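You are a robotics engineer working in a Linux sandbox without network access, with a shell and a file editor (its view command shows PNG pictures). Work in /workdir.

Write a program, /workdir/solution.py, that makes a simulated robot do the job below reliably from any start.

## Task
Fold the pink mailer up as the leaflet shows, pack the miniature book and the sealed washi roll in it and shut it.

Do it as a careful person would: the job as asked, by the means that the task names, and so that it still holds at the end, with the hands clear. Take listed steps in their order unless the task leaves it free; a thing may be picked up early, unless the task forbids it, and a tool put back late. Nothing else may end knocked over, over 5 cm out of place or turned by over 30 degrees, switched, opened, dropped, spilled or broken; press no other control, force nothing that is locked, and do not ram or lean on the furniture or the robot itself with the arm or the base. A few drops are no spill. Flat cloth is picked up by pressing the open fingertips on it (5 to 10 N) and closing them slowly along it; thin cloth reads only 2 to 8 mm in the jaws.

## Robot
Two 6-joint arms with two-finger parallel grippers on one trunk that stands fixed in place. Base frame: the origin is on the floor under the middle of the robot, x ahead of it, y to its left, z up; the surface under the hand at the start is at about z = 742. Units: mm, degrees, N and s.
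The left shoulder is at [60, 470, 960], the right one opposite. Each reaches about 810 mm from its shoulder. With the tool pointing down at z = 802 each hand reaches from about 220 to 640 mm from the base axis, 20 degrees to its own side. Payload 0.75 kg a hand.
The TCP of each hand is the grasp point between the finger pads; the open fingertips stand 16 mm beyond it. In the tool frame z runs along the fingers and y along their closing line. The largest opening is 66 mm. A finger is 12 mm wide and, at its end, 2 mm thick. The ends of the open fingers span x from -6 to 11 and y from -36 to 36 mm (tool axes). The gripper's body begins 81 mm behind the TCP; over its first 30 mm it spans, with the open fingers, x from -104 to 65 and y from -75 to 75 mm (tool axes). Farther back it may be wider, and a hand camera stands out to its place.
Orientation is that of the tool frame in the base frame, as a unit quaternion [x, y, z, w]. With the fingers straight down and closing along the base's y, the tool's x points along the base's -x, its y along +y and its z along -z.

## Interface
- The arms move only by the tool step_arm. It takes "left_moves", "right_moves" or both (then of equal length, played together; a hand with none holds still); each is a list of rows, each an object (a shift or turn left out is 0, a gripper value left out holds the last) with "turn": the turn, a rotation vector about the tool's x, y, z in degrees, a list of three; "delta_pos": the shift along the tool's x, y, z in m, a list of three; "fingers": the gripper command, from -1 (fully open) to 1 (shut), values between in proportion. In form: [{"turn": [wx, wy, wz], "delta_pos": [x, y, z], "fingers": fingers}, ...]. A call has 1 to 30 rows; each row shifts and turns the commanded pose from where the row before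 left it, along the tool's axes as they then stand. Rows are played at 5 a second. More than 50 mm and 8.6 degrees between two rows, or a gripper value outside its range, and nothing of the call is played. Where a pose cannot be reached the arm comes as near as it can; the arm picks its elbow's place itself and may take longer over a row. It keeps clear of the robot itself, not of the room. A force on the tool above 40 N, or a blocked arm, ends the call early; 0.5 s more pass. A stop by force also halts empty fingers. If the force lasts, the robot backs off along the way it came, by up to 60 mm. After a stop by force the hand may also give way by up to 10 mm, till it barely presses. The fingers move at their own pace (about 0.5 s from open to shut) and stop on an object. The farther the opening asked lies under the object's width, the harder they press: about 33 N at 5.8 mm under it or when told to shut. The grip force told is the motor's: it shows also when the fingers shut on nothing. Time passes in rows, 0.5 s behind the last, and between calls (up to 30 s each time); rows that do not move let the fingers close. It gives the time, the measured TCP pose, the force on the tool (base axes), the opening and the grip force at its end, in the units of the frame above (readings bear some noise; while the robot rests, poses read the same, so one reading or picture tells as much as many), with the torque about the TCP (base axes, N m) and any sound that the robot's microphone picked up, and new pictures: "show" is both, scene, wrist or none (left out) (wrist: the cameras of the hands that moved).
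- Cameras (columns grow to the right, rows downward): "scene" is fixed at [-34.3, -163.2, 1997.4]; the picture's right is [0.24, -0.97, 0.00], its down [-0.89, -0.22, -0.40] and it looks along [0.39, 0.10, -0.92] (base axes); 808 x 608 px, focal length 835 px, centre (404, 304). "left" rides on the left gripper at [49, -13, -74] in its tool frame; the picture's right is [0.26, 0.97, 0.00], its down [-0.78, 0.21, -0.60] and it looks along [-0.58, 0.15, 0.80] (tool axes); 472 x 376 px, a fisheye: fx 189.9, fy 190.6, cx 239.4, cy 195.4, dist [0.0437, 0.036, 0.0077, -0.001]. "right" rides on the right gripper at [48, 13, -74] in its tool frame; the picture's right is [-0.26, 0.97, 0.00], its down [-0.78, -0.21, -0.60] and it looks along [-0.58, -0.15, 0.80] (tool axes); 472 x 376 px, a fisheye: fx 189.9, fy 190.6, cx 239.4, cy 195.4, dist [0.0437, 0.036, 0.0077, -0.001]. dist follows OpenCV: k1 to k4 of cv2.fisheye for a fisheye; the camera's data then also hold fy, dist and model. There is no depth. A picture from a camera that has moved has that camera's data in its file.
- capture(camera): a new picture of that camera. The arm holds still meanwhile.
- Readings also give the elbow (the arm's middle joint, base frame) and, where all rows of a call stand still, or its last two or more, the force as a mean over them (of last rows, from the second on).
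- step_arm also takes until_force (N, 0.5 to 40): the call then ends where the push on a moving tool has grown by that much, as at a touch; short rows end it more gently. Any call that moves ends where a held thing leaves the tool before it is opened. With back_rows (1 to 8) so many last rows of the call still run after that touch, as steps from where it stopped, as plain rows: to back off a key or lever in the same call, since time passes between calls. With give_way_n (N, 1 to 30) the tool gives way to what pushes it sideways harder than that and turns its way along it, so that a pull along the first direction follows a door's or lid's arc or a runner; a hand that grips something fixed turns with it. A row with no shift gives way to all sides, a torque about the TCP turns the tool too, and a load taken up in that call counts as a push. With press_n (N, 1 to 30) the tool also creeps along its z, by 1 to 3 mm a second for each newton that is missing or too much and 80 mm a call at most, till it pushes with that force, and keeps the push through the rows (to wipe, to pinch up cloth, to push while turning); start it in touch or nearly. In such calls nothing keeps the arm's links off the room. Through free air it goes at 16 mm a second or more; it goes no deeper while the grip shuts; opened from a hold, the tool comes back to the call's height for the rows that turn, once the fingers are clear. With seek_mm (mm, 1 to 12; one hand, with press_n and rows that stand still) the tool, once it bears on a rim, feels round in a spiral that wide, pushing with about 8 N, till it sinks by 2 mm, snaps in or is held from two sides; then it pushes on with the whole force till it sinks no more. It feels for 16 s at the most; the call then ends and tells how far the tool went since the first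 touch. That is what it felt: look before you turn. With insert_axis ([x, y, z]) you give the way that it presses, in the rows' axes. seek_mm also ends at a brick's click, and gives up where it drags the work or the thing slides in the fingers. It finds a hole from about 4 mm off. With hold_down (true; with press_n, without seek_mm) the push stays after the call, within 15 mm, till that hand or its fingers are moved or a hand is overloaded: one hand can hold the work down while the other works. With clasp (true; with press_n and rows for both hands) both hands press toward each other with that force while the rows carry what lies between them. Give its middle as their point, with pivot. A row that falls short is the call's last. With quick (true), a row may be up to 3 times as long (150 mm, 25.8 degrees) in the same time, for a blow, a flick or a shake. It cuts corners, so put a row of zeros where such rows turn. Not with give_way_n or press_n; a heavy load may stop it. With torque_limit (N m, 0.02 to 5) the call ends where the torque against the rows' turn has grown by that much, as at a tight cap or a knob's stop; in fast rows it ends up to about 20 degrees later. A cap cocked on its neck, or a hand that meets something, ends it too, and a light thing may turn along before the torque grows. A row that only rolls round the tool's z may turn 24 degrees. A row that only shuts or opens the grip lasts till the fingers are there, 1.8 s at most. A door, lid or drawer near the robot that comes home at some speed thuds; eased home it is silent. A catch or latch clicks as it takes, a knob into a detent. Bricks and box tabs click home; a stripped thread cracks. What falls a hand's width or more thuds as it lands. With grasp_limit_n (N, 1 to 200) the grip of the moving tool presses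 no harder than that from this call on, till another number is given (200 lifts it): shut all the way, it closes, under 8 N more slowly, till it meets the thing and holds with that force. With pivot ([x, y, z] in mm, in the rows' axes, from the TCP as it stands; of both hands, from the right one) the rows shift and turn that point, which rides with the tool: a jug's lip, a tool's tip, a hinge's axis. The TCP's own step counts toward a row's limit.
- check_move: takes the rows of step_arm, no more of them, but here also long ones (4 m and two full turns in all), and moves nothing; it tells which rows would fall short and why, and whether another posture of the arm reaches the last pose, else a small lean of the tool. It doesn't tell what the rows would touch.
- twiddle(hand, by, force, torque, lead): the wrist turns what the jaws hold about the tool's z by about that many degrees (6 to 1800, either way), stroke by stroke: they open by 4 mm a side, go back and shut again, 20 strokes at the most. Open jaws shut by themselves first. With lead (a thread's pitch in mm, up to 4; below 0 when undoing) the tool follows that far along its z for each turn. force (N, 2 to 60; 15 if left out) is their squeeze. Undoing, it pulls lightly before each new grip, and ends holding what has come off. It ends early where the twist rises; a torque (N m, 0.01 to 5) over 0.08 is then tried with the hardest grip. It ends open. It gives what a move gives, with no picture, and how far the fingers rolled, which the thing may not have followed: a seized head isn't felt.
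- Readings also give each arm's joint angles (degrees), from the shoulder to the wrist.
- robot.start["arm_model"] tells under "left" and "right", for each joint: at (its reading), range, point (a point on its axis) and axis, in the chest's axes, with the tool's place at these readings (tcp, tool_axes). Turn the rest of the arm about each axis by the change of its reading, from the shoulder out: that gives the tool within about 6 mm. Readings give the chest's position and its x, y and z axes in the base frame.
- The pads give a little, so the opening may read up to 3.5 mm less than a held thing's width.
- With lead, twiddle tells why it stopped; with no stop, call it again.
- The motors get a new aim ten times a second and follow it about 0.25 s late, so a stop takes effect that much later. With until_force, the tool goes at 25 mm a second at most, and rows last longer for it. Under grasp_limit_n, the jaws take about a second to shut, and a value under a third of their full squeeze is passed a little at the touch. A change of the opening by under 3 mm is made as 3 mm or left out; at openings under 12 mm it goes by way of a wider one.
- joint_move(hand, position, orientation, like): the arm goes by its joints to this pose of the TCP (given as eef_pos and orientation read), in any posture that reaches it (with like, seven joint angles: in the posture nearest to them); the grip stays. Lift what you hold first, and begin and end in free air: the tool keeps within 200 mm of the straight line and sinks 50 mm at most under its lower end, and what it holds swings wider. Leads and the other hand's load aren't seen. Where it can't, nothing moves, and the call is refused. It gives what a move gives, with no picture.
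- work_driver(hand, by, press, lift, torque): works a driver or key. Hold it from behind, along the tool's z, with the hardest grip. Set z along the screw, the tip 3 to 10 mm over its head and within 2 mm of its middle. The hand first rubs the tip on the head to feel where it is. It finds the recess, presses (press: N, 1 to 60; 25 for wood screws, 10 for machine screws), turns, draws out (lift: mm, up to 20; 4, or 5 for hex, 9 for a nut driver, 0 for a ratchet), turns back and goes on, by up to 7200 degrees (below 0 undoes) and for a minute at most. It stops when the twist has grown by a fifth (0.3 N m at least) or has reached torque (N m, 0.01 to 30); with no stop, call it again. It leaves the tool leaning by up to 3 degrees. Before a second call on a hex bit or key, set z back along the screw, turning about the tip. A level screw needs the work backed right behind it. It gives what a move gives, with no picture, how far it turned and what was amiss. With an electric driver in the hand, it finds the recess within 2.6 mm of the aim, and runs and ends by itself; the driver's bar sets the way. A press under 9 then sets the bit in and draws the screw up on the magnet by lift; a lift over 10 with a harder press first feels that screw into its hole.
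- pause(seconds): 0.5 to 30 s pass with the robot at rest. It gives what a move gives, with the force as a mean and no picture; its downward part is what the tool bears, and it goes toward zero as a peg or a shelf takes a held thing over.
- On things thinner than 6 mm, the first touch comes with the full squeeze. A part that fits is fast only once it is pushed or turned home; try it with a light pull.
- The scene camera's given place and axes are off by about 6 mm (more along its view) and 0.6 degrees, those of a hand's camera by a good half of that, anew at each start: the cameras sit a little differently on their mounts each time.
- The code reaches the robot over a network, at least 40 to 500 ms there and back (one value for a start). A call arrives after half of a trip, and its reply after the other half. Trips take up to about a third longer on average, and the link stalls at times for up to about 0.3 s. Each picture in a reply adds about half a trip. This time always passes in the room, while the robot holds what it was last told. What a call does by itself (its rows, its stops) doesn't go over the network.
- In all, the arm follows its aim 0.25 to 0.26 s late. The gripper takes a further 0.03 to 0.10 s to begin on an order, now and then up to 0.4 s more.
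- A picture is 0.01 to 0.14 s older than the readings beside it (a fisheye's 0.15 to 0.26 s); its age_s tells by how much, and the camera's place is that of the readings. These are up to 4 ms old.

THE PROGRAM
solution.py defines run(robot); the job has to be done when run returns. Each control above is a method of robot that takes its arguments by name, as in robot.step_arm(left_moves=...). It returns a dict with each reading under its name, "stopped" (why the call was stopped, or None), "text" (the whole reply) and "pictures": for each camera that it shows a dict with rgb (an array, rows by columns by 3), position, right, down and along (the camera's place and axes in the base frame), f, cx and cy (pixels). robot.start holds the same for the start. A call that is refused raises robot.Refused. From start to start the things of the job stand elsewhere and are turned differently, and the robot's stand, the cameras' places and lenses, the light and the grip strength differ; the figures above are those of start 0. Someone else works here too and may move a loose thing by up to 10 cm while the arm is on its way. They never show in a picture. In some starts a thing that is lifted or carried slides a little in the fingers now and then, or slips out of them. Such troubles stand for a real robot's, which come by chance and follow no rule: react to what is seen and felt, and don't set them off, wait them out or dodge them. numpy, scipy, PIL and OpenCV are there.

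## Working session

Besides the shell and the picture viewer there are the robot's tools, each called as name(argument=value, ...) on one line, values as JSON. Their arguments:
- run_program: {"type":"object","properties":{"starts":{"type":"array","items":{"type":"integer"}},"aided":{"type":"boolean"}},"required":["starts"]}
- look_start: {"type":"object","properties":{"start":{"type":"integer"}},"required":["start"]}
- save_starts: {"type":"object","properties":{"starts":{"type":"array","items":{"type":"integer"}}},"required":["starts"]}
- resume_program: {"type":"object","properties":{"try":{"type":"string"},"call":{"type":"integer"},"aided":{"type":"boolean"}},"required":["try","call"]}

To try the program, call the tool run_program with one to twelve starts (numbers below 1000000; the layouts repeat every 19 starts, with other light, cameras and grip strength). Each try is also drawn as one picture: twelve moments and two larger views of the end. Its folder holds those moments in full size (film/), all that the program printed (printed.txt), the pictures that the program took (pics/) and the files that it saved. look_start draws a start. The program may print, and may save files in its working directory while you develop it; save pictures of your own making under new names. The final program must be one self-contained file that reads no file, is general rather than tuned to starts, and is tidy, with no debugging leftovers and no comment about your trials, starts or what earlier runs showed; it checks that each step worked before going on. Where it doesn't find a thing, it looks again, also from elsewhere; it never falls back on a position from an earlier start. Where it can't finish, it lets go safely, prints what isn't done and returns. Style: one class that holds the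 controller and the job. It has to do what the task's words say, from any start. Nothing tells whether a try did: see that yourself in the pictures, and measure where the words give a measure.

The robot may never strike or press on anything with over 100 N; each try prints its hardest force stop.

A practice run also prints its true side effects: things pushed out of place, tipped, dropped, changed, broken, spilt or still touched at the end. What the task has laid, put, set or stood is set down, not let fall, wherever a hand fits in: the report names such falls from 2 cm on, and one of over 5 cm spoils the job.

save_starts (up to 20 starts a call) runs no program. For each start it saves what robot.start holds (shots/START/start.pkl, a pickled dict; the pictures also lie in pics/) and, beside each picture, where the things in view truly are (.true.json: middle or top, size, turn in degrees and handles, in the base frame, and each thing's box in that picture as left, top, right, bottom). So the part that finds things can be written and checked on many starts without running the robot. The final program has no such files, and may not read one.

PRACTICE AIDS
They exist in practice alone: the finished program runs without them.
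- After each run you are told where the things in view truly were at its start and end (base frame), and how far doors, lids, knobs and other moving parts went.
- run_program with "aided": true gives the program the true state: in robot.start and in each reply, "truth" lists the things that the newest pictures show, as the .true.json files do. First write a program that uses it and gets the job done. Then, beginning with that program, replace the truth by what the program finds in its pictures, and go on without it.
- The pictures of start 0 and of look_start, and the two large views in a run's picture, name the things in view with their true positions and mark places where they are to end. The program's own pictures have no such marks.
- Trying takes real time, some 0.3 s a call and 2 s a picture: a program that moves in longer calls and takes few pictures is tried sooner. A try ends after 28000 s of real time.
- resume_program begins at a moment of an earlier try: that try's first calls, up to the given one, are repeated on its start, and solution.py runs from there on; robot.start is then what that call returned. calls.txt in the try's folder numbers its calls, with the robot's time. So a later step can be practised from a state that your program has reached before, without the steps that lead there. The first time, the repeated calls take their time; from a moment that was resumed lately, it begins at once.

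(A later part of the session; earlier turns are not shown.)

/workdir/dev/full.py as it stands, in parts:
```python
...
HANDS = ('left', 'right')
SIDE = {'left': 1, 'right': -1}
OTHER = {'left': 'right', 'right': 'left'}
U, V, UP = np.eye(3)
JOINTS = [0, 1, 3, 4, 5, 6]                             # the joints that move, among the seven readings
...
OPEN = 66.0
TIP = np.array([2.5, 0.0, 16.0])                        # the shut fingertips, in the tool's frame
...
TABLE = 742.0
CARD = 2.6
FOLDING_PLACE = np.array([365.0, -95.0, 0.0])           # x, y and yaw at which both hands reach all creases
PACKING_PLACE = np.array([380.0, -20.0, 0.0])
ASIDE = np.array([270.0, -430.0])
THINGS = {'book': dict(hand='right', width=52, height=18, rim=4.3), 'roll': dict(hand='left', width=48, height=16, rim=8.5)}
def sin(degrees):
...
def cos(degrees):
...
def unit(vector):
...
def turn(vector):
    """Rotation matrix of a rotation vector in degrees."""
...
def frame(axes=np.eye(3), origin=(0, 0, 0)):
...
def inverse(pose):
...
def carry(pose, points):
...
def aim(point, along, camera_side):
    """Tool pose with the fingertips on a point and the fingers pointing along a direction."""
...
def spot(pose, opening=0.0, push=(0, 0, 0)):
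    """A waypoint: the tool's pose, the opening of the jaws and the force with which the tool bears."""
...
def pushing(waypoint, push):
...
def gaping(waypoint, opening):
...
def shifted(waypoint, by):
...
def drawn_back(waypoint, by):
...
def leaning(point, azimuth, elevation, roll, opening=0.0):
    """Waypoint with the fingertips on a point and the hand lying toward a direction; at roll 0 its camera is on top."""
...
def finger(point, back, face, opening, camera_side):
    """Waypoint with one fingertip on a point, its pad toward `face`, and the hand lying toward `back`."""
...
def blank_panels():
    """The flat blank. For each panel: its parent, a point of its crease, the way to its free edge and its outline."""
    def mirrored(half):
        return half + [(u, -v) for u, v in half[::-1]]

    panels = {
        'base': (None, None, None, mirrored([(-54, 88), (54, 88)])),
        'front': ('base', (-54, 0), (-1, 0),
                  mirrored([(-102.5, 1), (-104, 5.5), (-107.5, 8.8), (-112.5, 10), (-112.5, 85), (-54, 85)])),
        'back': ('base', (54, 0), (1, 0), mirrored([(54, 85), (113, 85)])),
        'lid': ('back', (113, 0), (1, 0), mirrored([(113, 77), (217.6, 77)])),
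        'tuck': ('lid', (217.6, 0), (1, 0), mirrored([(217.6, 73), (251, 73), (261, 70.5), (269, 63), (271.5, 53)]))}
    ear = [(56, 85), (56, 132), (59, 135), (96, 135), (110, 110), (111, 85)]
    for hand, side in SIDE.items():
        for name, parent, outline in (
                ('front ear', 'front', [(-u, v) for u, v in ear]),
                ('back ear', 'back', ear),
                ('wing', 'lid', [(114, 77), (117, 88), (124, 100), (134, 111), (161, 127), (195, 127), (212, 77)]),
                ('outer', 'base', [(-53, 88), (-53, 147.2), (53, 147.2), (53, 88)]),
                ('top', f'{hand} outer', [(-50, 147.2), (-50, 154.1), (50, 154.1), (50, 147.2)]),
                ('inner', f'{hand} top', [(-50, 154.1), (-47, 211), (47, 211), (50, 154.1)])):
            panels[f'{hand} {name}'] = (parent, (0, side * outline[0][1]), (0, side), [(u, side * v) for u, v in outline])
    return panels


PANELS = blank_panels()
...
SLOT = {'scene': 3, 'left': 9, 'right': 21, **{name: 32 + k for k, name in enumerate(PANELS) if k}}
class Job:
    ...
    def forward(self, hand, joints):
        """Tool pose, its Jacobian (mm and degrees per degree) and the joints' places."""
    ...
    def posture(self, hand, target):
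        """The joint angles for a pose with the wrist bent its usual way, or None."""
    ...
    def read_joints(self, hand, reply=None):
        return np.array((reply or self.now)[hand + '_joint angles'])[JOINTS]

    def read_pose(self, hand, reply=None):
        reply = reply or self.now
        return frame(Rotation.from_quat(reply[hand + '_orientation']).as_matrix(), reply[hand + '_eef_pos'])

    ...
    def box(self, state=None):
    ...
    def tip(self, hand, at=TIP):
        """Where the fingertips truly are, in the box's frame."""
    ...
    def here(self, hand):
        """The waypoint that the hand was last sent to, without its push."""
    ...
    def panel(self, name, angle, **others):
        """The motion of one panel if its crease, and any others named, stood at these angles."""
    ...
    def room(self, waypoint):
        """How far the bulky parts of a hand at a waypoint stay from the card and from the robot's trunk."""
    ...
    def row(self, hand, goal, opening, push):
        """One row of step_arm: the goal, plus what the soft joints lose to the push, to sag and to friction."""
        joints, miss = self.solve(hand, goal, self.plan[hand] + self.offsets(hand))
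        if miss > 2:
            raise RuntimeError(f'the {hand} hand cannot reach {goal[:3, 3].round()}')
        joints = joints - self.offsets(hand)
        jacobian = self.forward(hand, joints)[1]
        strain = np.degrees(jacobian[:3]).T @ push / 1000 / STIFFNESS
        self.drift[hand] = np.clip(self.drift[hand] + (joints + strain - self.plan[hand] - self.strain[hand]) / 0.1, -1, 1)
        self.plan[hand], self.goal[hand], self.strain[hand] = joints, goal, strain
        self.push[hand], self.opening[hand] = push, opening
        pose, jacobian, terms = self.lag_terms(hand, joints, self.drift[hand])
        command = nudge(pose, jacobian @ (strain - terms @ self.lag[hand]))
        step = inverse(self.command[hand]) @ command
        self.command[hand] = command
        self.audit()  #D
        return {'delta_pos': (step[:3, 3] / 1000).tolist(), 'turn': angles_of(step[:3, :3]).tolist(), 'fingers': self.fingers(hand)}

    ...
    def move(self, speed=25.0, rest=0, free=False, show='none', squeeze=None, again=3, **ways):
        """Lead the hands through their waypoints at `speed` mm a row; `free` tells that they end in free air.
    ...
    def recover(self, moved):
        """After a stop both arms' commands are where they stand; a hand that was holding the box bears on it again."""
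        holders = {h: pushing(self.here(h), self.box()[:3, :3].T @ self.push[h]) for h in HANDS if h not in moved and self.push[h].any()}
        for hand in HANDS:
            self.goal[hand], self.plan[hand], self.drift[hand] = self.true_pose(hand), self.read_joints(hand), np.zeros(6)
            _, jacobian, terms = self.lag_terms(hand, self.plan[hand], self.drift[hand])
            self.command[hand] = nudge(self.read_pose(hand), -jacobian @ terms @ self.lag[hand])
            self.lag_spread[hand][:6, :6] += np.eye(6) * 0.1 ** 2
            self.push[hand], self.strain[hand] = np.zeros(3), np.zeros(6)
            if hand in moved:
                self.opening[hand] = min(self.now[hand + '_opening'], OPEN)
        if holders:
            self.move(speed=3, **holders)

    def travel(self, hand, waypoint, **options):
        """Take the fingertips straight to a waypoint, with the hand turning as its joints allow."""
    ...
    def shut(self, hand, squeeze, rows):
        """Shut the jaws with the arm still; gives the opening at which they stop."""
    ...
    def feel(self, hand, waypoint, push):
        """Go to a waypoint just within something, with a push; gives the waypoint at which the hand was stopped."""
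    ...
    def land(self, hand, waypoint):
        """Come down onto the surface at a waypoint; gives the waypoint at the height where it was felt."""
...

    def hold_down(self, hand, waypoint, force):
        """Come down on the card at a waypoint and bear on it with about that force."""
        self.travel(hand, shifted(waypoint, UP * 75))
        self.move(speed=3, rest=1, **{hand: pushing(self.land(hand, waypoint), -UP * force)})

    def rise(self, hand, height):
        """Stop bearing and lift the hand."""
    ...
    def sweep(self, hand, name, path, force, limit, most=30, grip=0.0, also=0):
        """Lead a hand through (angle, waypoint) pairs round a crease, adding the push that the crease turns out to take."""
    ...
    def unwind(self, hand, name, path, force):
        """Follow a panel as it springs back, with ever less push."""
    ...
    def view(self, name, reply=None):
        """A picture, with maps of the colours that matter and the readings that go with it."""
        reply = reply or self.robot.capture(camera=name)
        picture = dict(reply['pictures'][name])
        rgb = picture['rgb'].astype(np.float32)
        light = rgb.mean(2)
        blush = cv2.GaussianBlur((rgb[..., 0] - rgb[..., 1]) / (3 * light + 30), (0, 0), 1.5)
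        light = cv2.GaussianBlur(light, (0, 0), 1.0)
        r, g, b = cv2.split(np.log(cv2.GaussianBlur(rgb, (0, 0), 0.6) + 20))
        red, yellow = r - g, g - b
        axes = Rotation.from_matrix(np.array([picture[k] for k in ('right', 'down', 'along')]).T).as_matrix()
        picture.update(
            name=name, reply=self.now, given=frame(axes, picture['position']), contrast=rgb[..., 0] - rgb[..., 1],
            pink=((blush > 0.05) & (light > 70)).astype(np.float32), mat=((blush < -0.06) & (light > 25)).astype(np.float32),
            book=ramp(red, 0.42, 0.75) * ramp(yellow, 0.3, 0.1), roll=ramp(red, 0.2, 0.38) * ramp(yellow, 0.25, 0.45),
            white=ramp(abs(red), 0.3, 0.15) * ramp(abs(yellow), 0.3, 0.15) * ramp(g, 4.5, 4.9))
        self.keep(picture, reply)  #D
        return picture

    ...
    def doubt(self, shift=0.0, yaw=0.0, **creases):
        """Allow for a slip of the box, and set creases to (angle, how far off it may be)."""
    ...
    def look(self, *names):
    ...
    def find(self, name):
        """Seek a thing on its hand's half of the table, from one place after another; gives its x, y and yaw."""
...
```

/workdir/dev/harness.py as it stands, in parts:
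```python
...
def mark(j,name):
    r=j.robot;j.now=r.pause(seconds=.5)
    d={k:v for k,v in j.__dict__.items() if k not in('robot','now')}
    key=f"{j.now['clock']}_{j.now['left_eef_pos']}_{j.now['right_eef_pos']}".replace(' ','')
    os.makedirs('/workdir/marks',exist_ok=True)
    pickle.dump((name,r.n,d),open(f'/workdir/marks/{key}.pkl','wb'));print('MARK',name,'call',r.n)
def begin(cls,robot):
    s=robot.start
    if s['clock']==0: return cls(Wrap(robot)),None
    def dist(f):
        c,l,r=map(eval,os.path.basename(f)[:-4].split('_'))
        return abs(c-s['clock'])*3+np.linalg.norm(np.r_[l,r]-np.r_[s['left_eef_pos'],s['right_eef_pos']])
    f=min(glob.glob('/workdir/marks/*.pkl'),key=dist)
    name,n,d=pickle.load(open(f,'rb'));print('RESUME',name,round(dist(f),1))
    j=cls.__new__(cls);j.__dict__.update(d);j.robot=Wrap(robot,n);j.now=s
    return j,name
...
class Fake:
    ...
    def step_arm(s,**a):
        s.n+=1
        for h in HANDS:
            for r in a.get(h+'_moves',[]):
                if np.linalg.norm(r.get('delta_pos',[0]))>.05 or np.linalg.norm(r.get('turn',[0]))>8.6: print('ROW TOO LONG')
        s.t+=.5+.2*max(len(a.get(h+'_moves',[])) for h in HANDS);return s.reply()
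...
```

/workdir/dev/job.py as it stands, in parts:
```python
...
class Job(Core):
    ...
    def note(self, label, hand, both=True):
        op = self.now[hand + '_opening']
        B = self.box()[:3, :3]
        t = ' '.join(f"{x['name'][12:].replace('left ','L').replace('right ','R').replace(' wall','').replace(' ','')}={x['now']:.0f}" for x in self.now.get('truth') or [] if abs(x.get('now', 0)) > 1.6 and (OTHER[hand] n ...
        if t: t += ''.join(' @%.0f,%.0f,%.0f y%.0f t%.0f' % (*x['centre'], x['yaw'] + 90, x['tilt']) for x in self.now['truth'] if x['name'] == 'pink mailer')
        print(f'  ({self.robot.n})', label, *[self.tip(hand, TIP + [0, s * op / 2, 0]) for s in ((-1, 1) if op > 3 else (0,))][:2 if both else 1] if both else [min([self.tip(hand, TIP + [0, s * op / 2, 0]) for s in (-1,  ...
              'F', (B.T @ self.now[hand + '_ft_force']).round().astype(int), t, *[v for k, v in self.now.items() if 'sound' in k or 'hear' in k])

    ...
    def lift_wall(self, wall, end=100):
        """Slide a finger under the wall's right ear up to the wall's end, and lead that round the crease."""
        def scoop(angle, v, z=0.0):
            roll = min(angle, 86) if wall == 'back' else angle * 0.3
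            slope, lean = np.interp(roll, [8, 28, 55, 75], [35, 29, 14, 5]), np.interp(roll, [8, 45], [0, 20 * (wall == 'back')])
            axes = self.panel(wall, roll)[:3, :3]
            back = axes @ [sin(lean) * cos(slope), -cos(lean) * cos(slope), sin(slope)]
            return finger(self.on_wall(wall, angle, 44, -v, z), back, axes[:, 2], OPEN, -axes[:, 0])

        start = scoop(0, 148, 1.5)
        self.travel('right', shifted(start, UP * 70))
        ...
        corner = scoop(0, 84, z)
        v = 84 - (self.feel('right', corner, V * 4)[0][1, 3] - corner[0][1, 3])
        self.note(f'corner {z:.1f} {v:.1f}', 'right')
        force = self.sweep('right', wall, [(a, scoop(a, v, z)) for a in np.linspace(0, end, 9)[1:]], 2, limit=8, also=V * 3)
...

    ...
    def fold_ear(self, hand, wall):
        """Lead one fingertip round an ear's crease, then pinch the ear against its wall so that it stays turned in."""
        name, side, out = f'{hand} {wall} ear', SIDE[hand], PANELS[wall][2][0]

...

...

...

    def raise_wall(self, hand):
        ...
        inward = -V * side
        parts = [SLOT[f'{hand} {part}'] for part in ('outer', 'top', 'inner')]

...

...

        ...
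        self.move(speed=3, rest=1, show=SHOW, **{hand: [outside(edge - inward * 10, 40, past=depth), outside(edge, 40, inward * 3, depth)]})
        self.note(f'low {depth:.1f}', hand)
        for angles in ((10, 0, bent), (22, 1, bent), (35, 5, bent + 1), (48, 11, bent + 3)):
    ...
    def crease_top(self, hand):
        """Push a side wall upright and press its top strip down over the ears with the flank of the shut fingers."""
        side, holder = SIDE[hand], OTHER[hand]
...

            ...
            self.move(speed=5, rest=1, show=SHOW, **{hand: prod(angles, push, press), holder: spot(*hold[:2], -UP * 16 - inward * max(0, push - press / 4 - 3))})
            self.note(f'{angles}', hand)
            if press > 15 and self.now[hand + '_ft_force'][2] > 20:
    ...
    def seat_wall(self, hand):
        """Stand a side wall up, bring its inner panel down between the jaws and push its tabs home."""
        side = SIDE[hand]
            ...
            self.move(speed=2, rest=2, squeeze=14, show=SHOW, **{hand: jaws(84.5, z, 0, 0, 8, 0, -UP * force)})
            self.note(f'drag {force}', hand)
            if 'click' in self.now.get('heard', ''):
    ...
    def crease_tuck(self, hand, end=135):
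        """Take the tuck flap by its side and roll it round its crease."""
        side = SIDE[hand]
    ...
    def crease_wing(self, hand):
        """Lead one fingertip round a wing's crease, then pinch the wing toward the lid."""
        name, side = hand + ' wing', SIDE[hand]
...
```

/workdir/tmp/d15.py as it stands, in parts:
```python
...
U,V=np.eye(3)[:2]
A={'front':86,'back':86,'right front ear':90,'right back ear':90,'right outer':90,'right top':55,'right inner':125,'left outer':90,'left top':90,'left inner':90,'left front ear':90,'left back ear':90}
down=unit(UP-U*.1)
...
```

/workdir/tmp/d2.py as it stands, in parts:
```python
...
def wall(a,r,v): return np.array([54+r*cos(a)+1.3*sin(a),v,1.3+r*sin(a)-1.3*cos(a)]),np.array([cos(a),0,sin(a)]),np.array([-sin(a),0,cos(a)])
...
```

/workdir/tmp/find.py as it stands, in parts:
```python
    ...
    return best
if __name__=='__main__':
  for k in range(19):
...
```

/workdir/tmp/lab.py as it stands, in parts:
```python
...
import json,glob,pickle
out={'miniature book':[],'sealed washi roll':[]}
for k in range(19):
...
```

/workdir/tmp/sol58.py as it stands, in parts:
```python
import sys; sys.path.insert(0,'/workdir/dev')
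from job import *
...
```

```bash
cd /workdir && cat >> dev/full.py <<'E'

    # ------------------------------------------------------------------ carrying the book and the roll

    def over(self, middle, yaw, opening=0.0, tilt=0.0):
        """Waypoint at which the jaws hold a thing by its middle; the camera is toward `yaw`, and the hand leans away from it."""
        camera = np.array([cos(yaw), sin(yaw), 0])
        along = turn(camera * tilt) @ (camera * sin(15) - UP * cos(15))
        return spot(aim(middle + along * 5, along, camera), opening)

    def grip_on(self, name, place):
        """The grip on a thing at (x, y, yaw) that leaves the hand the most room and needs the least turning."""
        thing = THINGS[name]
        hand = thing['hand']
        middle = carry(inverse(self.box()), [*place[:2], TABLE + thing['height'] / 2])
        limits = self.chain[hand]['limits']
        choices = []
        for yaw in place[2] - self.state[2] + np.arange(90, 450, 180 if name == 'book' else 30):
            grip = self.over(middle, yaw, OPEN)
            joints = self.posture(hand, self.box() @ grip[0])
            if joints is not None:
                slack = np.minimum(joints - limits[:, 0], limits[:, 1] - joints).min()
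                choices.append((min(self.room(grip), slack * 2, 40) - abs(joints[5] - self.plan[hand][5]) / 12, yaw))
        if not choices:
            raise RuntimeError(f'the {name} lies out of reach')
        return self.over(middle, max(choices)[1], OPEN)

    def pick(self, name):
        """Find a thing, keep it in sight on the way down to it and take it."""
        thing = THINGS[name]
        hand = thing['hand']
        place = self.find(name)
        grip = self.grip_on(name, place)
        self.travel(hand, shifted(grip, UP * 150))
        heights = [70, 26]
        for _ in range(8):
            self.travel(hand, shifted(grip, UP * heights[0]), speed=15, rest=2, free=True)
            score, *seen = self.match(name, self.view(hand), place, 130, 1.0)
            self.found('near', name, score, seen)  #D
            if score < 0.4:
                raise RuntimeError(f'the {name} is no longer where it was')
            heights = heights[1:] if np.hypot(*(seen - place)[:2]) < 15 else [70, 26]
            place = np.array(seen)
            grip = self.grip_on(name, place)
            if not heights:
                break
        self.move(speed=5, rest=1, **{hand: [shifted(grip, UP * 20), shifted(grip, UP * 9)]})
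        if self.tip(hand)[2] > 17.5:
            raise RuntimeError(f'the fingers came down on the {name}')
        self.move(speed=4, rest=1, **{hand: grip})
        self.shut(hand, 14, 6)
        self.note('taken', hand)  #D
        self.bear(name, [shifted(grip, UP * 22)], 8)

    def bear(self, name, way, speed):
        """Carry a thing through waypoints and make sure that it is still held."""
        thing = THINGS[name]
        for waypoint in way:
            self.travel(thing['hand'], gaping(waypoint, 0), speed=speed, again=0)
            if abs(self.now[thing['hand'] + '_opening'] - thing['width'] + 1) > 4:
                raise RuntimeError(f'the {name} is not in the jaws')

    def set_down(self, name, waypoint):
        thing = THINGS[name]
        hand = thing['hand']
        self.move(speed=8, rest=1, again=0, **{hand: shifted(waypoint, UP * 8)})
        self.move(speed=3, rest=1, again=0, **{hand: pushing(waypoint, -UP * 2)})
        self.note('down', hand)  #D
        self.move(speed=3, rest=3, **{hand: gaping(waypoint, thing['width'] + 8)})
        self.move(speed=8, **{hand: shifted(self.here(hand), UP * 24)})
        self.move(rest=2, **{hand: shifted(self.here(hand), UP * 60)})

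    def put_book_aside(self):
        self.pick('book')
        aside = self.over(carry(inverse(self.box()), [*ASIDE, TABLE + 9]), 180 - self.state[2])
        self.bear('book', [shifted(aside, UP * 22)], 20)
        self.set_down('book', aside)
        self.found('aside', 'book', *(lambda m: (m[0], m[1:]))(self.match('book', self.view('right'), ASIDE, 60, 1.0)))  #D

    def pack(self, name):
        """Lay a thing in the far half of the box; the hand leans toward the middle to clear the side wall."""
        thing = THINGS[name]
        hand = thing['hand']
        side = SIDE[hand]
        self.pick(name)
        lifted = shifted(self.here(hand), UP * (85 - self.tip(hand)[2]))
        beside = np.array([-8, side * 290, 90])
        inside = self.over(np.array([4, -side * 31, CARD + thing['height'] / 2 + 5]), 0, tilt=-side * 13)
        self.bear(name, [lifted, shifted(lifted, beside - carry(lifted[0], TIP)), self.over(beside, 0)], 20)
        self.doubt(3, 1)
        self.look(hand)
        self.bear(name, [shifted(inside, UP * 72 - U * 12)], 20)
        self.move(speed=8, rest=1, free=True, again=0, **{hand: shifted(inside, UP * 45)})
        self.set_down(name, inside)
        self.found('inside', name, *(lambda m: (m[0], m[1:]))(self.match(name, self.view(hand), self.state, 80, 1.0, CARD)))  #D
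        self.move(**{hand: shifted(self.here(hand), V * side * 290 - U * 10)})

    # ------------------------------------------------------------------ the flat blank

    def stand_by(self, hand):
        """Wait above the hand's own end of the blank, with the camera on it."""
        side = SIDE[hand]
        self.travel(hand, leaning([-10, 230 * side, 130], 100 * side, 70, -80 * side, OPEN), rest=2, free=True)

    def slide_blank(self):
        """Drag the blank to the folding place with two open fingertips."""
        for _ in range(4):
            off = self.state[:3] - FOLDING_PLACE
            if np.hypot(*off[:2]) < 10 and abs(off[2]) < 3:
                return
            hand = 'left' if self.state[1] > -50 else 'right'
            grip = leaning([0, 50 * SIDE[hand], CARD + 1.5], 90 * SIDE[hand], 70, 180, OPEN)
            self.hold_down(hand, grip, 12)
            self.state[:3] = FOLDING_PLACE
            self.move(speed=10, rest=1, **{hand: pushing(grip, -UP * 12 - unit([*off[:2], 0]) * 2.5)})
            self.rise(hand, 80)
            self.doubt(10, 4)
            self.stand_by(OTHER[hand])
            self.look()
            self.stand_by(hand)
        raise RuntimeError('the blank does not follow the fingers')

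    def lever(self, hand, name, edge, length, lean, end):
        """Hold the card down behind a side panel's crease with one finger, take its edge with the other and tilt the hand."""
        out = V * SIDE[hand]
        axis = np.cross(out, UP)
        chord = min(length + 8, OPEN)
        root = np.array([*edge, CARD]) - out * (chord + 2)

        def straddle(tilt, width, shift=(0, 0, 0)):
            pose = frame(origin=out * width / 2) @ aim([0, 0, 0], -UP * cos(lean) - axis * sin(lean), axis)
            return spot(frame(turn(axis * tilt), root + shift + UP * (0.5 + 3.5 * abs(sin(lean)) + 1.5 * sin(tilt))) @ pose, width)

        entry, press = out * 7, -UP * 18
        self.travel(hand, straddle(-4, chord, entry + UP * 80))
        self.move(**{hand: straddle(-4, chord, entry + UP * 25)})
        self.move(speed=5, free=True, rest=1, **{hand: straddle(-4, chord, entry + UP * 8)})
        self.move(speed=2, rest=1, **{hand: [straddle(-4, chord, entry + UP), straddle(-4, chord, entry + UP), straddle(-4, chord, UP)]})
        self.move(speed=2, rest=1, **{hand: [straddle(-1.7, chord), pushing(straddle(-1.7, chord), press)]})
        self.note('pressed', hand, 2)  #D
        held = self.shut(hand, 7, 8)
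        self.note('shut', hand, 2)  #D
        self.move(speed=8, rest=1, **{hand: [spot(straddle(t, held - t / 30)[0], 0, press) for t in np.linspace(-1.7, end, 8)[1:]]})
        self.note('tilted', hand)  #D
        self.opening[hand] = min(held + 2, OPEN)
        self.move(speed=2, rest=3, **{hand: pushing(straddle(end, OPEN), press)})
        self.move(rest=1, **{hand: [straddle(end, OPEN, UP * 3), straddle(end - 10, OPEN, UP * 28), straddle(0, OPEN, UP * 80 + out * 20)]})
        self.doubt(6, 3, **{name: (0.6 * (end - 13), 6)})
        self.look()

    # ------------------------------------------------------------------ front and back walls

    def on_wall(self, wall, angle, radius, v, z=0.0):
        return carry(self.panel(wall, angle), [PANELS[wall][2][0] * (54 + radius), v, z])

    def lift_wall(self, wall):
        """Slide a finger under the wall's raised right ear up to the wall's end, and lead that round the crease."""
        def scoop(angle, v, z=0.0):
            roll = min(angle, 86) if wall == 'back' else angle * 0.3
            slope, lean = np.interp(roll, [8, 28, 55, 75], [35, 29, 14, 5]), np.interp(roll, [8, 45], [0, 20 * (wall == 'back')])
            axes = self.panel(wall, roll)[:3, :3]
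            back = axes @ [sin(lean) * cos(slope), -cos(lean) * cos(slope), sin(slope)]
            return finger(self.on_wall(wall, angle, 44, -v, z), back, axes[:, 2], OPEN, -axes[:, 0])

        if wall == 'back':
            self.travel('right', leaning([40, -190, 110], -90, 60, 90, OPEN))
            self.hold_down('left', leaning([-15, 20, CARD + 1.5], 170, 55, 90), 15)
        else:
            self.hold_down('left', leaning([10, 35, CARD + 1.5], 80, 60, 90), 15)
        start = scoop(0, 148, 1.5)
        self.travel('right', shifted(start, UP * 70))
        z = 2 + self.land('right', start)[0][2, 3] - start[0][2, 3]
        self.move(speed=5, right=[scoop(0, 148, z + 1.5), scoop(0, 105, z + 1), scoop(0, 95, z)])
        corner = scoop(0, 84, z)
        v = 84 - (self.feel('right', corner, V * 4)[0][1, 3] - corner[0][1, 3])
        self.note(f'corner {z:.1f} {v:.1f}', 'right')  #D
        force = self.sweep('right', wall, [(a, scoop(a, v, z)) for a in np.linspace(0, 100, 9)[1:]], 2, limit=8, also=V * 3)
        self.unwind('right', wall, [(a, scoop(a, v, z)) for a in (84, 67, 51)], force * 0.5)
        clear = scoop(45, v, -3)
        self.move(speed=10, right=[clear, shifted(drawn_back(clear, 40), -V * 50)])
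        self.rise('left', 60 if wall == 'back' else 75)
        self.doubt(5, 3, **{wall: (46, 6)})
        self.look()

    def crease_back_wall(self):
        """Push the back wall far over with the shut fingertips, first by the lid, so that it comes to rest upright."""
        def prod(angle, z=-1.5, radius=None):
            point = self.on_wall('back', angle, radius or np.interp(angle, [50, 105, 145], [88, 92, 56]), -65, z)
            azimuth, elevation = np.interp(angle, [50, 90, 135], [-68, -54, -48]), np.interp(angle, [50, 90, 135, 170], [10, 20, 40, 55])
            return angle, leaning(point, azimuth, elevation, 185)

        start = prod(46, -10)[1]
        self.travel('right', shifted(start, -V * 100))
        self.move(speed=15, rest=1, free=True, right=start)
        force = self.sweep('right', 'back', [prod(a) for a in (60, 75, 90, 102, 114, 126)], 0.5, limit=16, grip=0.3)
        self.sweep('right', 'back', [prod(a) for a in (138, 148, 158, 166, 166)], force + 1, limit=13)
        self.unwind('right', 'back', [prod(a, radius=54) for a in (145, 130, 115, 100, 90)], 5)
        clear = prod(82, -6, 54)[1]
        self.move(speed=10, right=[clear, shifted(clear, -V * 110)])
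        self.doubt(4, 2, back=(88, 5), lid=(0, 2), **{f'{h} back ear': (-15, 12) for h in HANDS})
        self.peek('right')  #D

    def crease_front_wall(self):
        """Push the front wall far over by its upper edge, so that it comes to rest upright."""
        def prod(angle, off=0.0):
            point = self.on_wall('front', angle, 58.5, 22) + self.panel('front', max(angle, 70))[:3, 0] * 7 - U * off
            return angle, finger(point, [-sin(np.interp(angle, [50, 110], [0, 20])), -sin(18), 1], U, 26, -V)

        start = prod(46, 8)[1]
        self.travel('right', shifted(start, UP * 70 - V * 190))
        self.move(right=shifted(start, UP * 50))
        self.move(speed=10, rest=1, free=True, right=start)
        self.sweep('right', 'front', [prod(a) for a in (60, 75, 90, 102, 114, 126, 138, 144, 148, 152, 156)], 0.5, limit=10, most=22)
        self.unwind('right', 'front', [prod(a) for a in (142, 130, 115, 100, 90)], 5)
        self.move(speed=10, right=[prod(80, 6)[1], shifted(prod(80, 6)[1], UP * 50)])
        self.move(right=shifted(self.here('right'), -V * 190))
        self.doubt(4, 2, front=(88, 5), **{f'{h} front ear': (-10, 12) for h in HANDS})
        self.peek('right')  #D

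    def fold_ear(self, hand, wall):
        """Lead one fingertip round an ear's crease, then pinch the ear against its wall so that it stays turned in."""
        name, side, out = f'{hand} {wall} ear', SIDE[hand], PANELS[wall][2][0]

        def jaws(inner, outer, v, z):
            slope = np.interp(z, [20, 34, 40], [40, 32, 25])
            back = np.array([0, side * cos(slope), sin(slope)])
            face = turn(back * side * (4 if wall == 'back' else 10)) @ U * out
            return finger([out * inner, side * v, z], back, face, max(outer - inner, 0), -UP)

        def prod(angle):
            point = carry(self.panel(name, angle), [out * (54 + np.interp(angle, [45, 70, 95], [20, 33, 39])), side * 126, CARD / 2 - 2])
            return angle, jaws(out * point[0], 64, side * point[1], point[2])

        start, inward = jaws(90, 64, 122, 20), -V * side
        self.travel(hand, shifted(start, UP * 40 - inward * 90))
        self.move(speed=10, rest=1, free=True, **{hand: start})
        self.sweep(hand, name, [prod(a) for a in (0, 20, 38, 55, 72, 90, 106)], 0.5, limit=3)
        self.move(speed=4, rest=1, **{hand: pushing(jaws(30, 55, 71, 40), inward * 2)})
        self.note('half', hand, 2)  #D
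        self.move(speed=2, rest=3, squeeze=20, **{hand: pushing(jaws(51, 51, 71, 40), inward * 2)})
        self.note('pinched', hand)  #D
        self.move(speed=4, rest=1, **{hand: jaws(25, 56, 73, 40)})
        self.move(speed=6, **{hand: jaws(25, 58, 98, 48)})
        self.move(**{hand: shifted(self.here(hand), UP * 40 - inward * 70)})
        self.doubt(2, 1, **{name: (88, 8)})
        self.peek(hand)  #D

    # ------------------------------------------------------------------ holding the box by a wall

    def hold_front(self, hand):
        self.hold(hand, leaning([-55, SIDE[hand] * 36, 38], 90 * SIDE[hand], 55, 0, 34), V * SIDE[hand])

    def hold_side(self, hand):
        self.hold(hand, leaning([-18, SIDE[hand] * 84.5, 44], 180, 48, 180, 40), unit(V * SIDE[hand] - U))

    def hold(self, hand, grip, away):
        """Take a wall from above and bear down on it; `away` is the side from which the hand comes and to which it leaves."""
        self.travel(hand, shifted(grip, UP * 70 + away * 60))
        self.move(speed=12, rest=1, free=True, **{hand: [shifted(grip, UP * 32 + away * 8), grip]})
        self.move(speed=3, rest=3, squeeze=30, **{hand: gaping(grip, 0)})
        self.note('held', hand)  #D
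        self.holding[hand] = away
        self.move(speed=3, rest=1, **{hand: spot(grip[0], 0, -UP * 16)})
        self.doubt(3, 2)

    def drag(self, hand, place):
        """Move the box to (x, y, yaw) with the hand that holds it."""
        grip = self.here(hand)
        self.move(speed=3, **{hand: pushing(grip, -UP * 3)})
        self.state[:3] = place
        self.move(speed=8, **{hand: pushing(grip, -UP * 3)})
        self.move(speed=3, rest=1, **{hand: pushing(grip, -UP * 16)})
        self.doubt(5, 3)

    def let_go(self, hand):
        away = self.holding.pop(hand)
        self.move(speed=3, rest=2, **{hand: [self.here(hand), gaping(self.here(hand), 34)]})
        self.move(speed=15, **{hand: shifted(self.here(hand), UP * 32 + away * 8)})
        self.move(**{hand: shifted(self.here(hand), UP * 38 + away * 70)})
        self.doubt(2, 1)

    # ------------------------------------------------------------------ side walls

    def on_inner(self, hand, angles, u, reach, off):
        """A point by the inner panel of a side wall whose outer, top and inner creases stand at these angles."""
        pose = self.panel(f'{hand} inner', angles[2], **{f'{hand} outer': angles[0], f'{hand} top': angles[1]})
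        return carry(pose, [u, SIDE[hand] * (154.1 + reach), CARD / 2 - off])

    def raise_wall(self, hand):
        """Stand a side wall up by the raised edge of its inner panel, and bend that over the ears."""
        side = SIDE[hand]
        inward = -V * side

        def outside(point, opening, push=(0, 0, 0), past=0.0):
            away = side * point[1]
            elevation, lean = np.interp(away, [40, 130], [85, 72]), np.interp(away, [70, 185], [0.1, -0.1])
            back = unit(UP * sin(elevation) - inward * cos(elevation) - U * lean)
            yaw = turn(-UP * np.interp(away, [50, 170], [0, 30 * (hand == 'right')]))
            return pushing(finger(point - back * past, back, yaw @ inward, opening, yaw @ U), push)

        def inner(angles, reach, off):
            return self.on_inner(hand, angles, -6, reach, off)

        bent = self.state[SLOT[f'{hand} inner']]
        edge = inner((0, 0, bent), 57, 1.3)
        low = outside(edge - inward * 10, 40, past=(edge[2] - 2) / sin(72))
        self.travel(hand, shifted(low, UP * 70))
        low = self.land(hand, low)
        depth = (edge[2] - carry(low[0], TIP)[2] + 20 * cos(72) - 1.5) / sin(72)
        self.move(speed=3, rest=1, **{hand: [outside(edge - inward * 10, 40, past=depth), outside(edge, 40, inward * 3, depth)]})
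        self.note(f'low {depth:.1f}', hand, 2)  #D
        for angles in ((10, 0, bent), (22, 1, bent), (35, 5, bent + 1), (48, 11, bent + 3)):
            self.move(speed=6, rest=1, **{hand: outside(inner(angles, 57, 1.3), 40, inward * 2.5 + UP, depth)})
            self.note(str(np.round(angles)), hand, 2)  #D
        for angles, opening in (((60, 13, 45), 34), ((76, 13, 55), 30), ((89, 13, 65), 28)):
            push = 2 * (inward * sin(sum(angles)) + UP * cos(sum(angles)))
            self.move(speed=6, rest=1, **{hand: outside(inner(angles, 42, 2.5), opening, push)})
            self.note(str(np.round(angles)), hand, 1 if opening == 28 else 2)  #D
        self.move(speed=8, **{hand: [outside(inner(angles, 42, 2.5), 34) for angles in ((75, 8, 60), (55, 4, 45), (40, 0, 35))]})
        self.move(speed=10, **{hand: shifted(self.here(hand), UP * 40)})
        self.move(**{hand: shifted(self.here(hand), UP * 10 - inward * 60)})
        self.doubt(1, 1, **{f'{hand} outer': (44, 6), f'{hand} top': (4, 6), f'{hand} inner': (38, 10)})
        self.peek(hand)  #D

    def crease_top(self, hand):
        """Push a side wall upright and press its top strip down over the ears with the flank of the shut fingers."""
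        side, holder = SIDE[hand], OTHER[hand]
        inward = -V * side

        def prod(angles, push=0, press=0, off=3):
            angles = (*angles[:2], min(angles[2], 180 - angles[0] - angles[1]))
            return pushing(leaning(self.on_inner(hand, angles, 2, 5, off), 90 * side, 27, -90 * side), inward * push - UP * press)

        start, hold = prod((44, 0, 40), off=14), self.here(holder)
        self.travel(hand, shifted(start, UP * 60 - inward * 60))
        self.move(speed=8, rest=1, free=True, **{hand: [shifted(start, UP * 15), start]})
        for angles, push, press in (((60, 3, 40), 1, 0), ((76, 6, 42), 2, 1), ((90, 10, 45), 4, 3),
                                    ((90, 35, 50), 8, 12), ((90, 75, 45), 8, 20), ((90, 92, 40), 7, 23)):
            brace = pushing(hold, -UP * 16 - inward * max(0, push - press / 4 - 3))
            self.move(speed=5, rest=1, **{hand: prod(angles, push, press), holder: brace})
            self.note(f'{angles}', hand, 1 if press > 15 else 2)  #D
            if press > 15 and self.now[hand + '_ft_force'][2] > 20:
                break
        self.move(speed=5, **{hand: [prod((90, 85, 40), 3, 6), prod((88, 50, 40), 0, 0, 6), prod((66, 50, 40), 0, 0, 14)]})
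        self.move(speed=10, **{hand: shifted(self.here(hand), UP * 25 - inward * 70)})
        self.doubt(2, 1, **{f'{hand} outer': (45, 6), f'{hand} top': (50, 10), f'{hand} inner': (42, 10)})
        self.peek(hand)  #D

    def seat_wall(self, hand):
        """Stand a side wall up, bring its inner panel down between the jaws and push its tabs home."""
        side = SIDE[hand]
        inward = -V * side

        def jaws(away, z, opening, twist, lean, tilt=0):
            back = unit(UP - U * np.tan(np.radians(lean)) - inward * np.tan(np.radians(tilt)))
            along = unit(U - back * back[0])
            square = unit(inward - back * (back @ inward) - along * (along @ inward))
            face = square * cos(twist) + along * sin(twist)
            return finger([-face[0] * opening / 2, side * away, z], back, face, opening, along * cos(twist) - square * sin(twist))

        def corner(angle, twist, off=0):
            away = 89.3 + 59.2 * cos(angle) + 5.5 * sin(twist) + off
            return jaws(away, 59.2 * sin(angle) - 6.7, 62, twist, 27, np.interp(angle, [45, 90], [8, 0]))

        self.travel(hand, shifted(corner(42, 88, 12), UP * 40 - inward * 70))
        self.move(speed=8, rest=1, free=True, **{hand: corner(42, 88, 12)})
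        for angle, twist, force in ((55, 85, 1), (72, 78, 2), (90, 68, 3)):
            self.move(speed=5, rest=1, **{hand: pushing(corner(angle, twist), force * (inward * sin(angle) + UP * cos(angle)))})
            self.note(f'{angle}', hand, 2)  #D
        for step in ((92.5, 52, 50, 40, 24), (89.5, 50, 44, 0, 15), (89.5, 36, 40, 0, 10), (89.5, 23, 33, 0, 8), (89.5, 14, 27, 0, 8)):
            self.move(speed=5, rest=1, **{hand: pushing(jaws(*step), inward * 2)})
            self.note(f'{step}', hand, 2)  #D
        self.move(speed=2, rest=4, squeeze=200, **{hand: jaws(84.5, 18, 0, 0, 8)})
        self.note('pinched', hand)  #D
        for z, force in ((18, 0), (16, 8), (13, 14), (11, 18)):
            self.move(speed=2, rest=2, squeeze=14, **{hand: pushing(jaws(84.5, z, 0, 0, 8), -UP * force)})
            self.note(f'drag {force}', hand, 2)  #D
            if 'click' in self.now.get('heard', ''):
                break
        self.move(speed=3, rest=2, **{hand: [jaws(84.5, 12, 0, 0, 8), jaws(99.5, 14, 30, 0, 8)]})
        self.move(speed=15, **{hand: jaws(99.5, 80, 30, 0, 8)})
        self.move(**{hand: shifted(self.here(hand), UP * 25 - inward * 75)})
        seated = {'outer': 90, 'top': 82, 'inner': 98, 'front ear': 90, 'back ear': 90}
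        self.doubt(2, 1, front=(90, 1.5), back=(89, 1.5), lid=(0, 2), **{f'{hand} {part}': (a, 2) for part, a in seated.items()})
        self.peek(hand)  #D

    # ------------------------------------------------------------------ the lid

    def crease_tuck(self, hand):
        """Take the tuck flap by its side and roll it round its crease."""
        side = SIDE[hand]

        def grip(angle, opening):
            return spot(self.panel('tuck', angle) @ aim([244, side * 58, CARD / 2], [-sin(15), -side * cos(15), 0], U), opening)

        self.travel(hand, drawn_back(grip(0, 50), 70))
        self.move(speed=12, rest=1, free=True, **{hand: grip(0, 50)})
        self.move(speed=3, rest=4, squeeze=200, **{hand: grip(0, 0)})
        self.note('shut', hand)  #D
        self.move(speed=10, rest=1, **{hand: [grip(a, 0) for a in np.linspace(15, 135, 9)]})
        self.note('rolled', hand)  #D
        self.move(speed=12, rest=1, **{hand: [grip(a, 0) for a in (114, 93, 72)]})
        self.move(speed=4, rest=2, **{hand: grip(72, 24)})
        self.move(speed=15, **{hand: drawn_back(grip(72, 24), 110)})
        self.doubt(2, 1, tuck=(71, 6), lid=(0, 3))
        self.peek(hand)  #D

    def crease_wing(self, hand):
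        """Lead one fingertip round a wing's crease, then pinch the wing toward the lid."""
        name, side = hand + ' wing', SIDE[hand]

        def jaws(inner, outer, v):
            return finger([inner, side * v, 106], [0, side * cos(15), sin(15)], U, max(outer - inner, 0), -UP)

        def prod(angle, off=2.0):
            point = carry(self.panel(name, angle), [160, side * 113, CARD / 2 - off])
            return angle, jaws(point[0], 62, side * point[1])

        start = prod(0, 22)[1]
        self.travel(hand, drawn_back(start, 50))
        self.move(speed=12, rest=1, free=True, **{hand: start})
        self.sweep(hand, name, [prod(a) for a in np.linspace(10, 130, 7)], 1, limit=5)
        self.move(speed=4, rest=1, **{hand: pushing(jaws(28, 56, 42), -V * side * 2)})
        self.move(speed=2, rest=3, squeeze=20, **{hand: pushing(jaws(42, 55, 42), -V * side * 2)})
        self.note('pinched', hand)  #D
        self.move(speed=6, **{hand: [jaws(26, 59, 46), jaws(18, 61, 66), jaws(18, 61, 92)]})
        self.move(speed=15, **{hand: drawn_back(self.here(hand), 70)})
        self.doubt(2, 1, lid=(0, 3), **{name: (90, 6)})
        self.peek(hand)  #D

    def shut_lid(self):
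        """Straddle the fold between lid and tuck, lead the tuck in behind the front wall and press the lid home."""
        def on_lid(lid, u):
            return carry(self.panel('lid', lid), [u, -20, CARD / 2 - 2])

        def axes(lean):
            back, across = np.array([-sin(lean), 0, cos(lean)]), np.array([cos(lean), 0, sin(lean)])
            return back, across, turn(across * -25) @ back

        def roof(lid, tuck, reach, push=0):
            front = carry(self.panel('tuck', tuck, lid=lid), [217.6 + reach, -20, CARD / 2 - 2])
            corner, hinge = on_lid(lid, 217.6), on_lid(lid, 113)
            back, across, lying = axes(lid * 0.45)
            rear = corner + (hinge - corner) * max(0, ((front - corner) @ back) / ((hinge - corner) @ back))
            waypoint = finger(front, lying, across, min((rear - front) @ across + 1, OPEN), V)
            return pushing(waypoint, -UP * push * sin(lid + 30) - U * 2 * cos(lid) * (push > 0))

        def press(lid, lean, push):
            _, across, lying = axes(lean)
            return pushing(finger(on_lid(lid, 193), lying, -across, 60, V), -UP * push)

        start = roof(0, self.state[SLOT['tuck']], 40)
        start = gaping(shifted(start, U * (OPEN - start[1]) / 2), OPEN)
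        self.travel('left', shifted(start, UP * 40))
        self.move(speed=10, rest=1, free=True, left=shifted(start, UP * 12))
        for step in ((0, 95, 42, 2), (3, 112, 42, 3), (18, 112, 38, 4), (33, 112, 34, 4), (48, 112, 30, 4), (60, 112, 26, 4), (69, 110, 22, 4)):
            self.move(speed=6, rest=1, left=roof(*step))
            self.note(f'{step}', 'left', 1 if step[0] > 40 else 2)  #D
        for step in ((70, 31, 4), (78, 22, 5), (85, 14, 6), (90, 10, 10)):
            self.move(speed=3, rest=2, left=press(*step))
            self.note(f'{step}', 'left', 1 if step[0] > 86 else 2)  #D
        self.move(speed=3, rest=2, left=[press(90, 10, 0), press(84, 10, 0)])
        self.move(speed=8, rest=2, left=shifted(self.here('left'), UP * 60))
        self.doubt(6, 3, lid=(91, 2), tuck=(88, 2))

    # ------------------------------------------------------------------ the job

    def make_room(self):
        self.stand_by('left')
        self.put_book_aside()
        self.stand_by('right')
        self.doubt(2, 1)
        self.look()

    def bend_edges(self):
        self.lever('left', 'left inner', (0, 211), 57, -33, 40)
        self.lever('right', 'right inner', (0, -211), 57, 0, 45)
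        self.lever('right', 'right back ear', (80, -135), 50, 0, 36)
        self.lever('right', 'right front ear', (-80, -135), 50, 0, 36)

    def lift_walls(self):
        self.lift_wall('back')
        self.lift_wall('front')

    def crease_walls(self):
        self.hold_down('left', leaning([0, 144, CARD + 1.5], 90, 50, 180, OPEN), 22)
        self.crease_back_wall()
        self.crease_front_wall()

    def fold_ears(self):
        self.fold_ear('right', 'back')
        self.fold_ear('right', 'front')
        self.rise('left', 90)
        self.look()
        self.hold_front('right')
        self.drag('right', FOLDING_PLACE - [0, 5, 0])
        self.look('left')
        self.fold_ear('left', 'back')
        self.fold_ear('left', 'front')
        self.look('left')

    def left_wall(self):
        self.raise_wall('left')
        self.crease_top('left')
        self.seat_wall('left')
        self.let_go('right')
        self.look()

    def right_wall(self):
        self.hold_front('left')
        self.drag('left', FOLDING_PLACE + [0, 25, 0])
        self.look('right')
        self.raise_wall('right')
        self.crease_top('right')
        self.seat_wall('right')
        self.drag('left', PACKING_PLACE)
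        self.let_go('left')
        self.look()

    def pack_things(self):
        self.move(right=shifted(self.here('right'), -V * 90))
        self.pack('roll')
        self.pack('book')

    def crease_lid(self):
        self.hold_side('left')
        self.look('right')
        self.crease_tuck('right')
        self.crease_wing('right')
        self.let_go('left')
        self.hold_side('right')
        self.crease_wing('left')
        self.let_go('right')
        self.move(right=shifted(self.here('right'), -V * 120))
        self.look()

    def finish(self):
        self.shut_lid()
        self.stand_by('left')
        self.look()

    STEPS = 'calibrate make_room slide_blank bend_edges lift_walls crease_walls fold_ears left_wall right_wall pack_things crease_lid finish'.split()


def run(robot):
    Job(robot).run()
E
cat > dev/debug.py <<'E'
import pickle,os,glob,json,traceback,sys
from full import *
from scipy.spatial import cKDTree
np.set_printoptions(precision=1,suppress=True,linewidth=200)
class Wrap:
    def __init__(s,r,n=0): s.r=r;s.start=r.start;s.Refused=r.Refused;s.n=n;s.truth={};s.heard=[]
    def __getattr__(s,k):
        f=getattr(s.r,k)
        def g(**a):
            s.n+=1;o=f(**a)
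            if o.get('heard'): print(f'   <{s.n}> HEARD',o['heard'])
            for t in o.get('truth',None) or []: s.truth[t['name']]=dict(t,n=s.n)
            return o
        return g
def short(n): return n.replace('pink mailer ','').replace('wall top','top').replace(' wall','').replace('lid wing','wing').replace(' flap','')
def ab(n): return n.replace('left ','L').replace('right ','R').replace('front ear','fe').replace('back ear','be').replace('outer','o').replace('inner','i').replace('top','t').replace('wing','w')
class Debug(Job):
    LEVEL=1;TRUTH=True
    def audit(s): pass
    def angles(s,fresh=1):
        return {short(k):v['now'] for k,v in s.robot.truth.items() if 'now' in v and v['n']>s.robot.n-fresh}
    def told(s,fresh=1):
        a=s.angles(fresh);m=s.robot.truth.get('pink mailer')
        skip=lambda k:abs(a[k]-s.shown.get(k,0))<2.5
        t=' '.join(f'{ab(k)}={a[k]:.0f}' for k in PANELS if k in a and not skip(k))
        s.shown.update({k:v for k,v in a.items() if not skip(k)})
        return t+(' @%.0f,%.0f y%.0f'%(*m['centre'][:2],m['yaw']+90)+(f" t{m['tilt']}" if m['tilt']>1 else '') if m and m['n']>s.robot.n-fresh else '')
    def note(s,label,hand,level=1):
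        if level>s.LEVEL+1: return
        op=s.now[hand+'_opening'];t=''
        if level<=s.LEVEL and s.TRUTH: s.robot.capture(camera=hand);t=s.told()
        line=f"{' '*level}({s.robot.n}) {label} {s.tip(hand)} op{op} F{(s.box()[:3,:3].T@s.now[hand+'_ft_force']).round().astype(int)} {t}"
        print(line.replace('[ ','[').replace('  ',' ') if level==1 else '~'+line)
    def keep(s,picture,reply):
        if not getattr(s,'dump',0): return
        p=dict(reply['pictures'][picture['name']])
        pickle.dump(dict(name=picture['name'],picture=p,now={k:v for k,v in s.now.items() if k not in('pictures','truth')},state=s.state.copy(),spread=s.spread.copy(),
                         truth={k:dict(v) for k,v in s.robot.truth.items()},n=s.robot.n,chain=s.chain,where=[f.name for f in traceback.extract_stack()[-6:-2]]),open(f'view{s.robot.n:03}{picture["name"][0]}.pkl','wb'))
    def looked(s,fits):
        a=s.angles(3);d=' '.join(f'{ab(k)}{s.state[SLOT[k]]:.0f}/{a[k]:.0f}' for k in a if k in SLOT and abs(s.state[SLOT[k]]-a[k])>4)
        print(f' ({s.robot.n}) look',' '.join(str(f).replace(' ','') for f in fits),s.state[:3],s.told(3),'| off '+d if d else '')
    def peek(s,hand):
        s.view(hand)
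        if s.TRUTH: s.view('scene')
        print(f' ({s.robot.n}) after',traceback.extract_stack()[-2].name,s.told(2))
    def found(s,label,name,score,place):
        t=[v for k,v in s.robot.truth.items() if k.endswith(name) and 'centre' in v and ('miniature' in k or 'washi' in k)]
        print(f' ({s.robot.n})',label,name,round(score,2),np.array(place),*((t[0]['centre'],t[0]['yaw'],t[0]['tilt']) if t else ()))
    def mark(s,name):
        r=s.robot;s.now=r.pause(seconds=.5)
        d={k:v for k,v in s.__dict__.items() if k not in('robot','now')}
        key=f"{s.now['clock']}_{s.now['left_eef_pos']}_{s.now['right_eef_pos']}".replace(' ','')
        pickle.dump((name,r.n,d),open(f'/workdir/marks/{key}.pkl','wb'));print('MARK',name,'call',r.n,'t',round(s.now['clock']))
def begin(robot,cls=Debug):
    s=robot.start
    if s['clock']==0:
        j=cls(Wrap(robot));j.shown={};return j,None
    def dist(f):
        c,l,r=map(eval,os.path.basename(f)[:-4].split('_'))
        return abs(c-s['clock'])*3+np.linalg.norm(np.r_[l,r]-np.r_[s['left_eef_pos'],s['right_eef_pos']])
    f=min(glob.glob('/workdir/marks/*.pkl'),key=dist)
    name,n,d=pickle.load(open(f,'rb'));print('RESUME',name,round(dist(f),1))
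    j=cls.__new__(cls);j.__dict__.update(d);j.robot=Wrap(robot,n);j.now=s
    return j,name
def go(robot,until=None,level=1,dump=1,truth=True):
    j,at=begin(robot);j.LEVEL=level;j.dump=dump;j.TRUTH=truth
    names=list(j.STEPS)
    try:
        for name in names[names.index(at) if at else 0:]:
            if name!=at and name!=names[0]: j.mark(name)
            if name==until: break
            getattr(j,name)()
    except RuntimeError as e:
        print('FAILED',e,[f.name for f in traceback.extract_tb(e.__traceback__)][1:])
    j.robot.capture(camera='scene');j.shown={};print('END',j.told())
E
cat > dry.py <<'E'
import sys;sys.path.insert(0,'/workdir/dev')
from debug import *
import io,contextlib
def _box(x,y,z,s=12):
    g=[np.linspace(a,b,max(2,int((b-a)/s)+1)) for a,b in(x,y,z)]
    P=np.stack(np.meshgrid(*g,indexing='ij'),-1);m=np.ones(P.shape[:3],bool);m[1:-1,1:-1,1:-1]=0
    return P[m]
BODY=np.vstack([_box((-35,33),(-75,75),(-105,-70)),_box((33,62),(-22,22),(-95,-72)),_box((-108,-35),(-23,23),(-150,-85)),_box((-35,35),(-35,35),(-230,-105))])
F=np.array([(2.5*max(0,1-d/80)+x*min(2.7+.42*d,28),y*min(1.5+.52*d,28),16-d) for d in(0,6,12,18,25,32,39,46,56,66,76) for x in(-1,0,1) for y in(0,1)])
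def fingers(op): return np.vstack([F+[0,op/2,0],F*[1,-1,1]-[0,op/2,0]])
class Fake:
    class Refused(Exception): pass
    def __init__(s,start): s.n=0;s.t=0;s.start=start;s.truth={};s.width=None
    def reply(s):
        j=s.j;o={'stopped':None,'text':'','clock':s.t,'pictures':{},'heard':'click, click'}
        for h in HANDS:
            q=j.plan.get(h,np.array(s.start[h+'_joint angles'])[JOINTS]);X=j.forward(h,q)[0]
            where=[f.name for f in traceback.extract_stack()]
            w=next((v for k,v in dict(lever=58,fold_ear=7,hold_front=2,hold_side=8.5,seat_wall=8.5,crease_tuck=2,pick=j.width,bear=j.width).items() if k in where),0)
            o.update({h+'_eef_pos':X[:3,3].tolist(),h+'_orientation':Rotation.from_matrix(X[:3,:3]).as_quat().tolist(),h+'_joint angles':np.insert(q,2,0).tolist(),h+'_ft_force':[0,0,0],h+'_opening':j.opening[h] or w})
        return o
    def step_arm(s,**a):
        s.n+=1
        for h in HANDS:
            for r in a.get(h+'_moves',[]):
                if np.linalg.norm(r.get('delta_pos',[0]))>.05 or np.linalg.norm(r.get('turn',[0]))>8.6: s.j.flag('ROW TOO LONG',0,1)
        s.t+=.5+.2*max(len(a.get(h+'_moves',[])) for h in HANDS);return s.reply()
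    def joint_move(s,hand,position,orientation,like):
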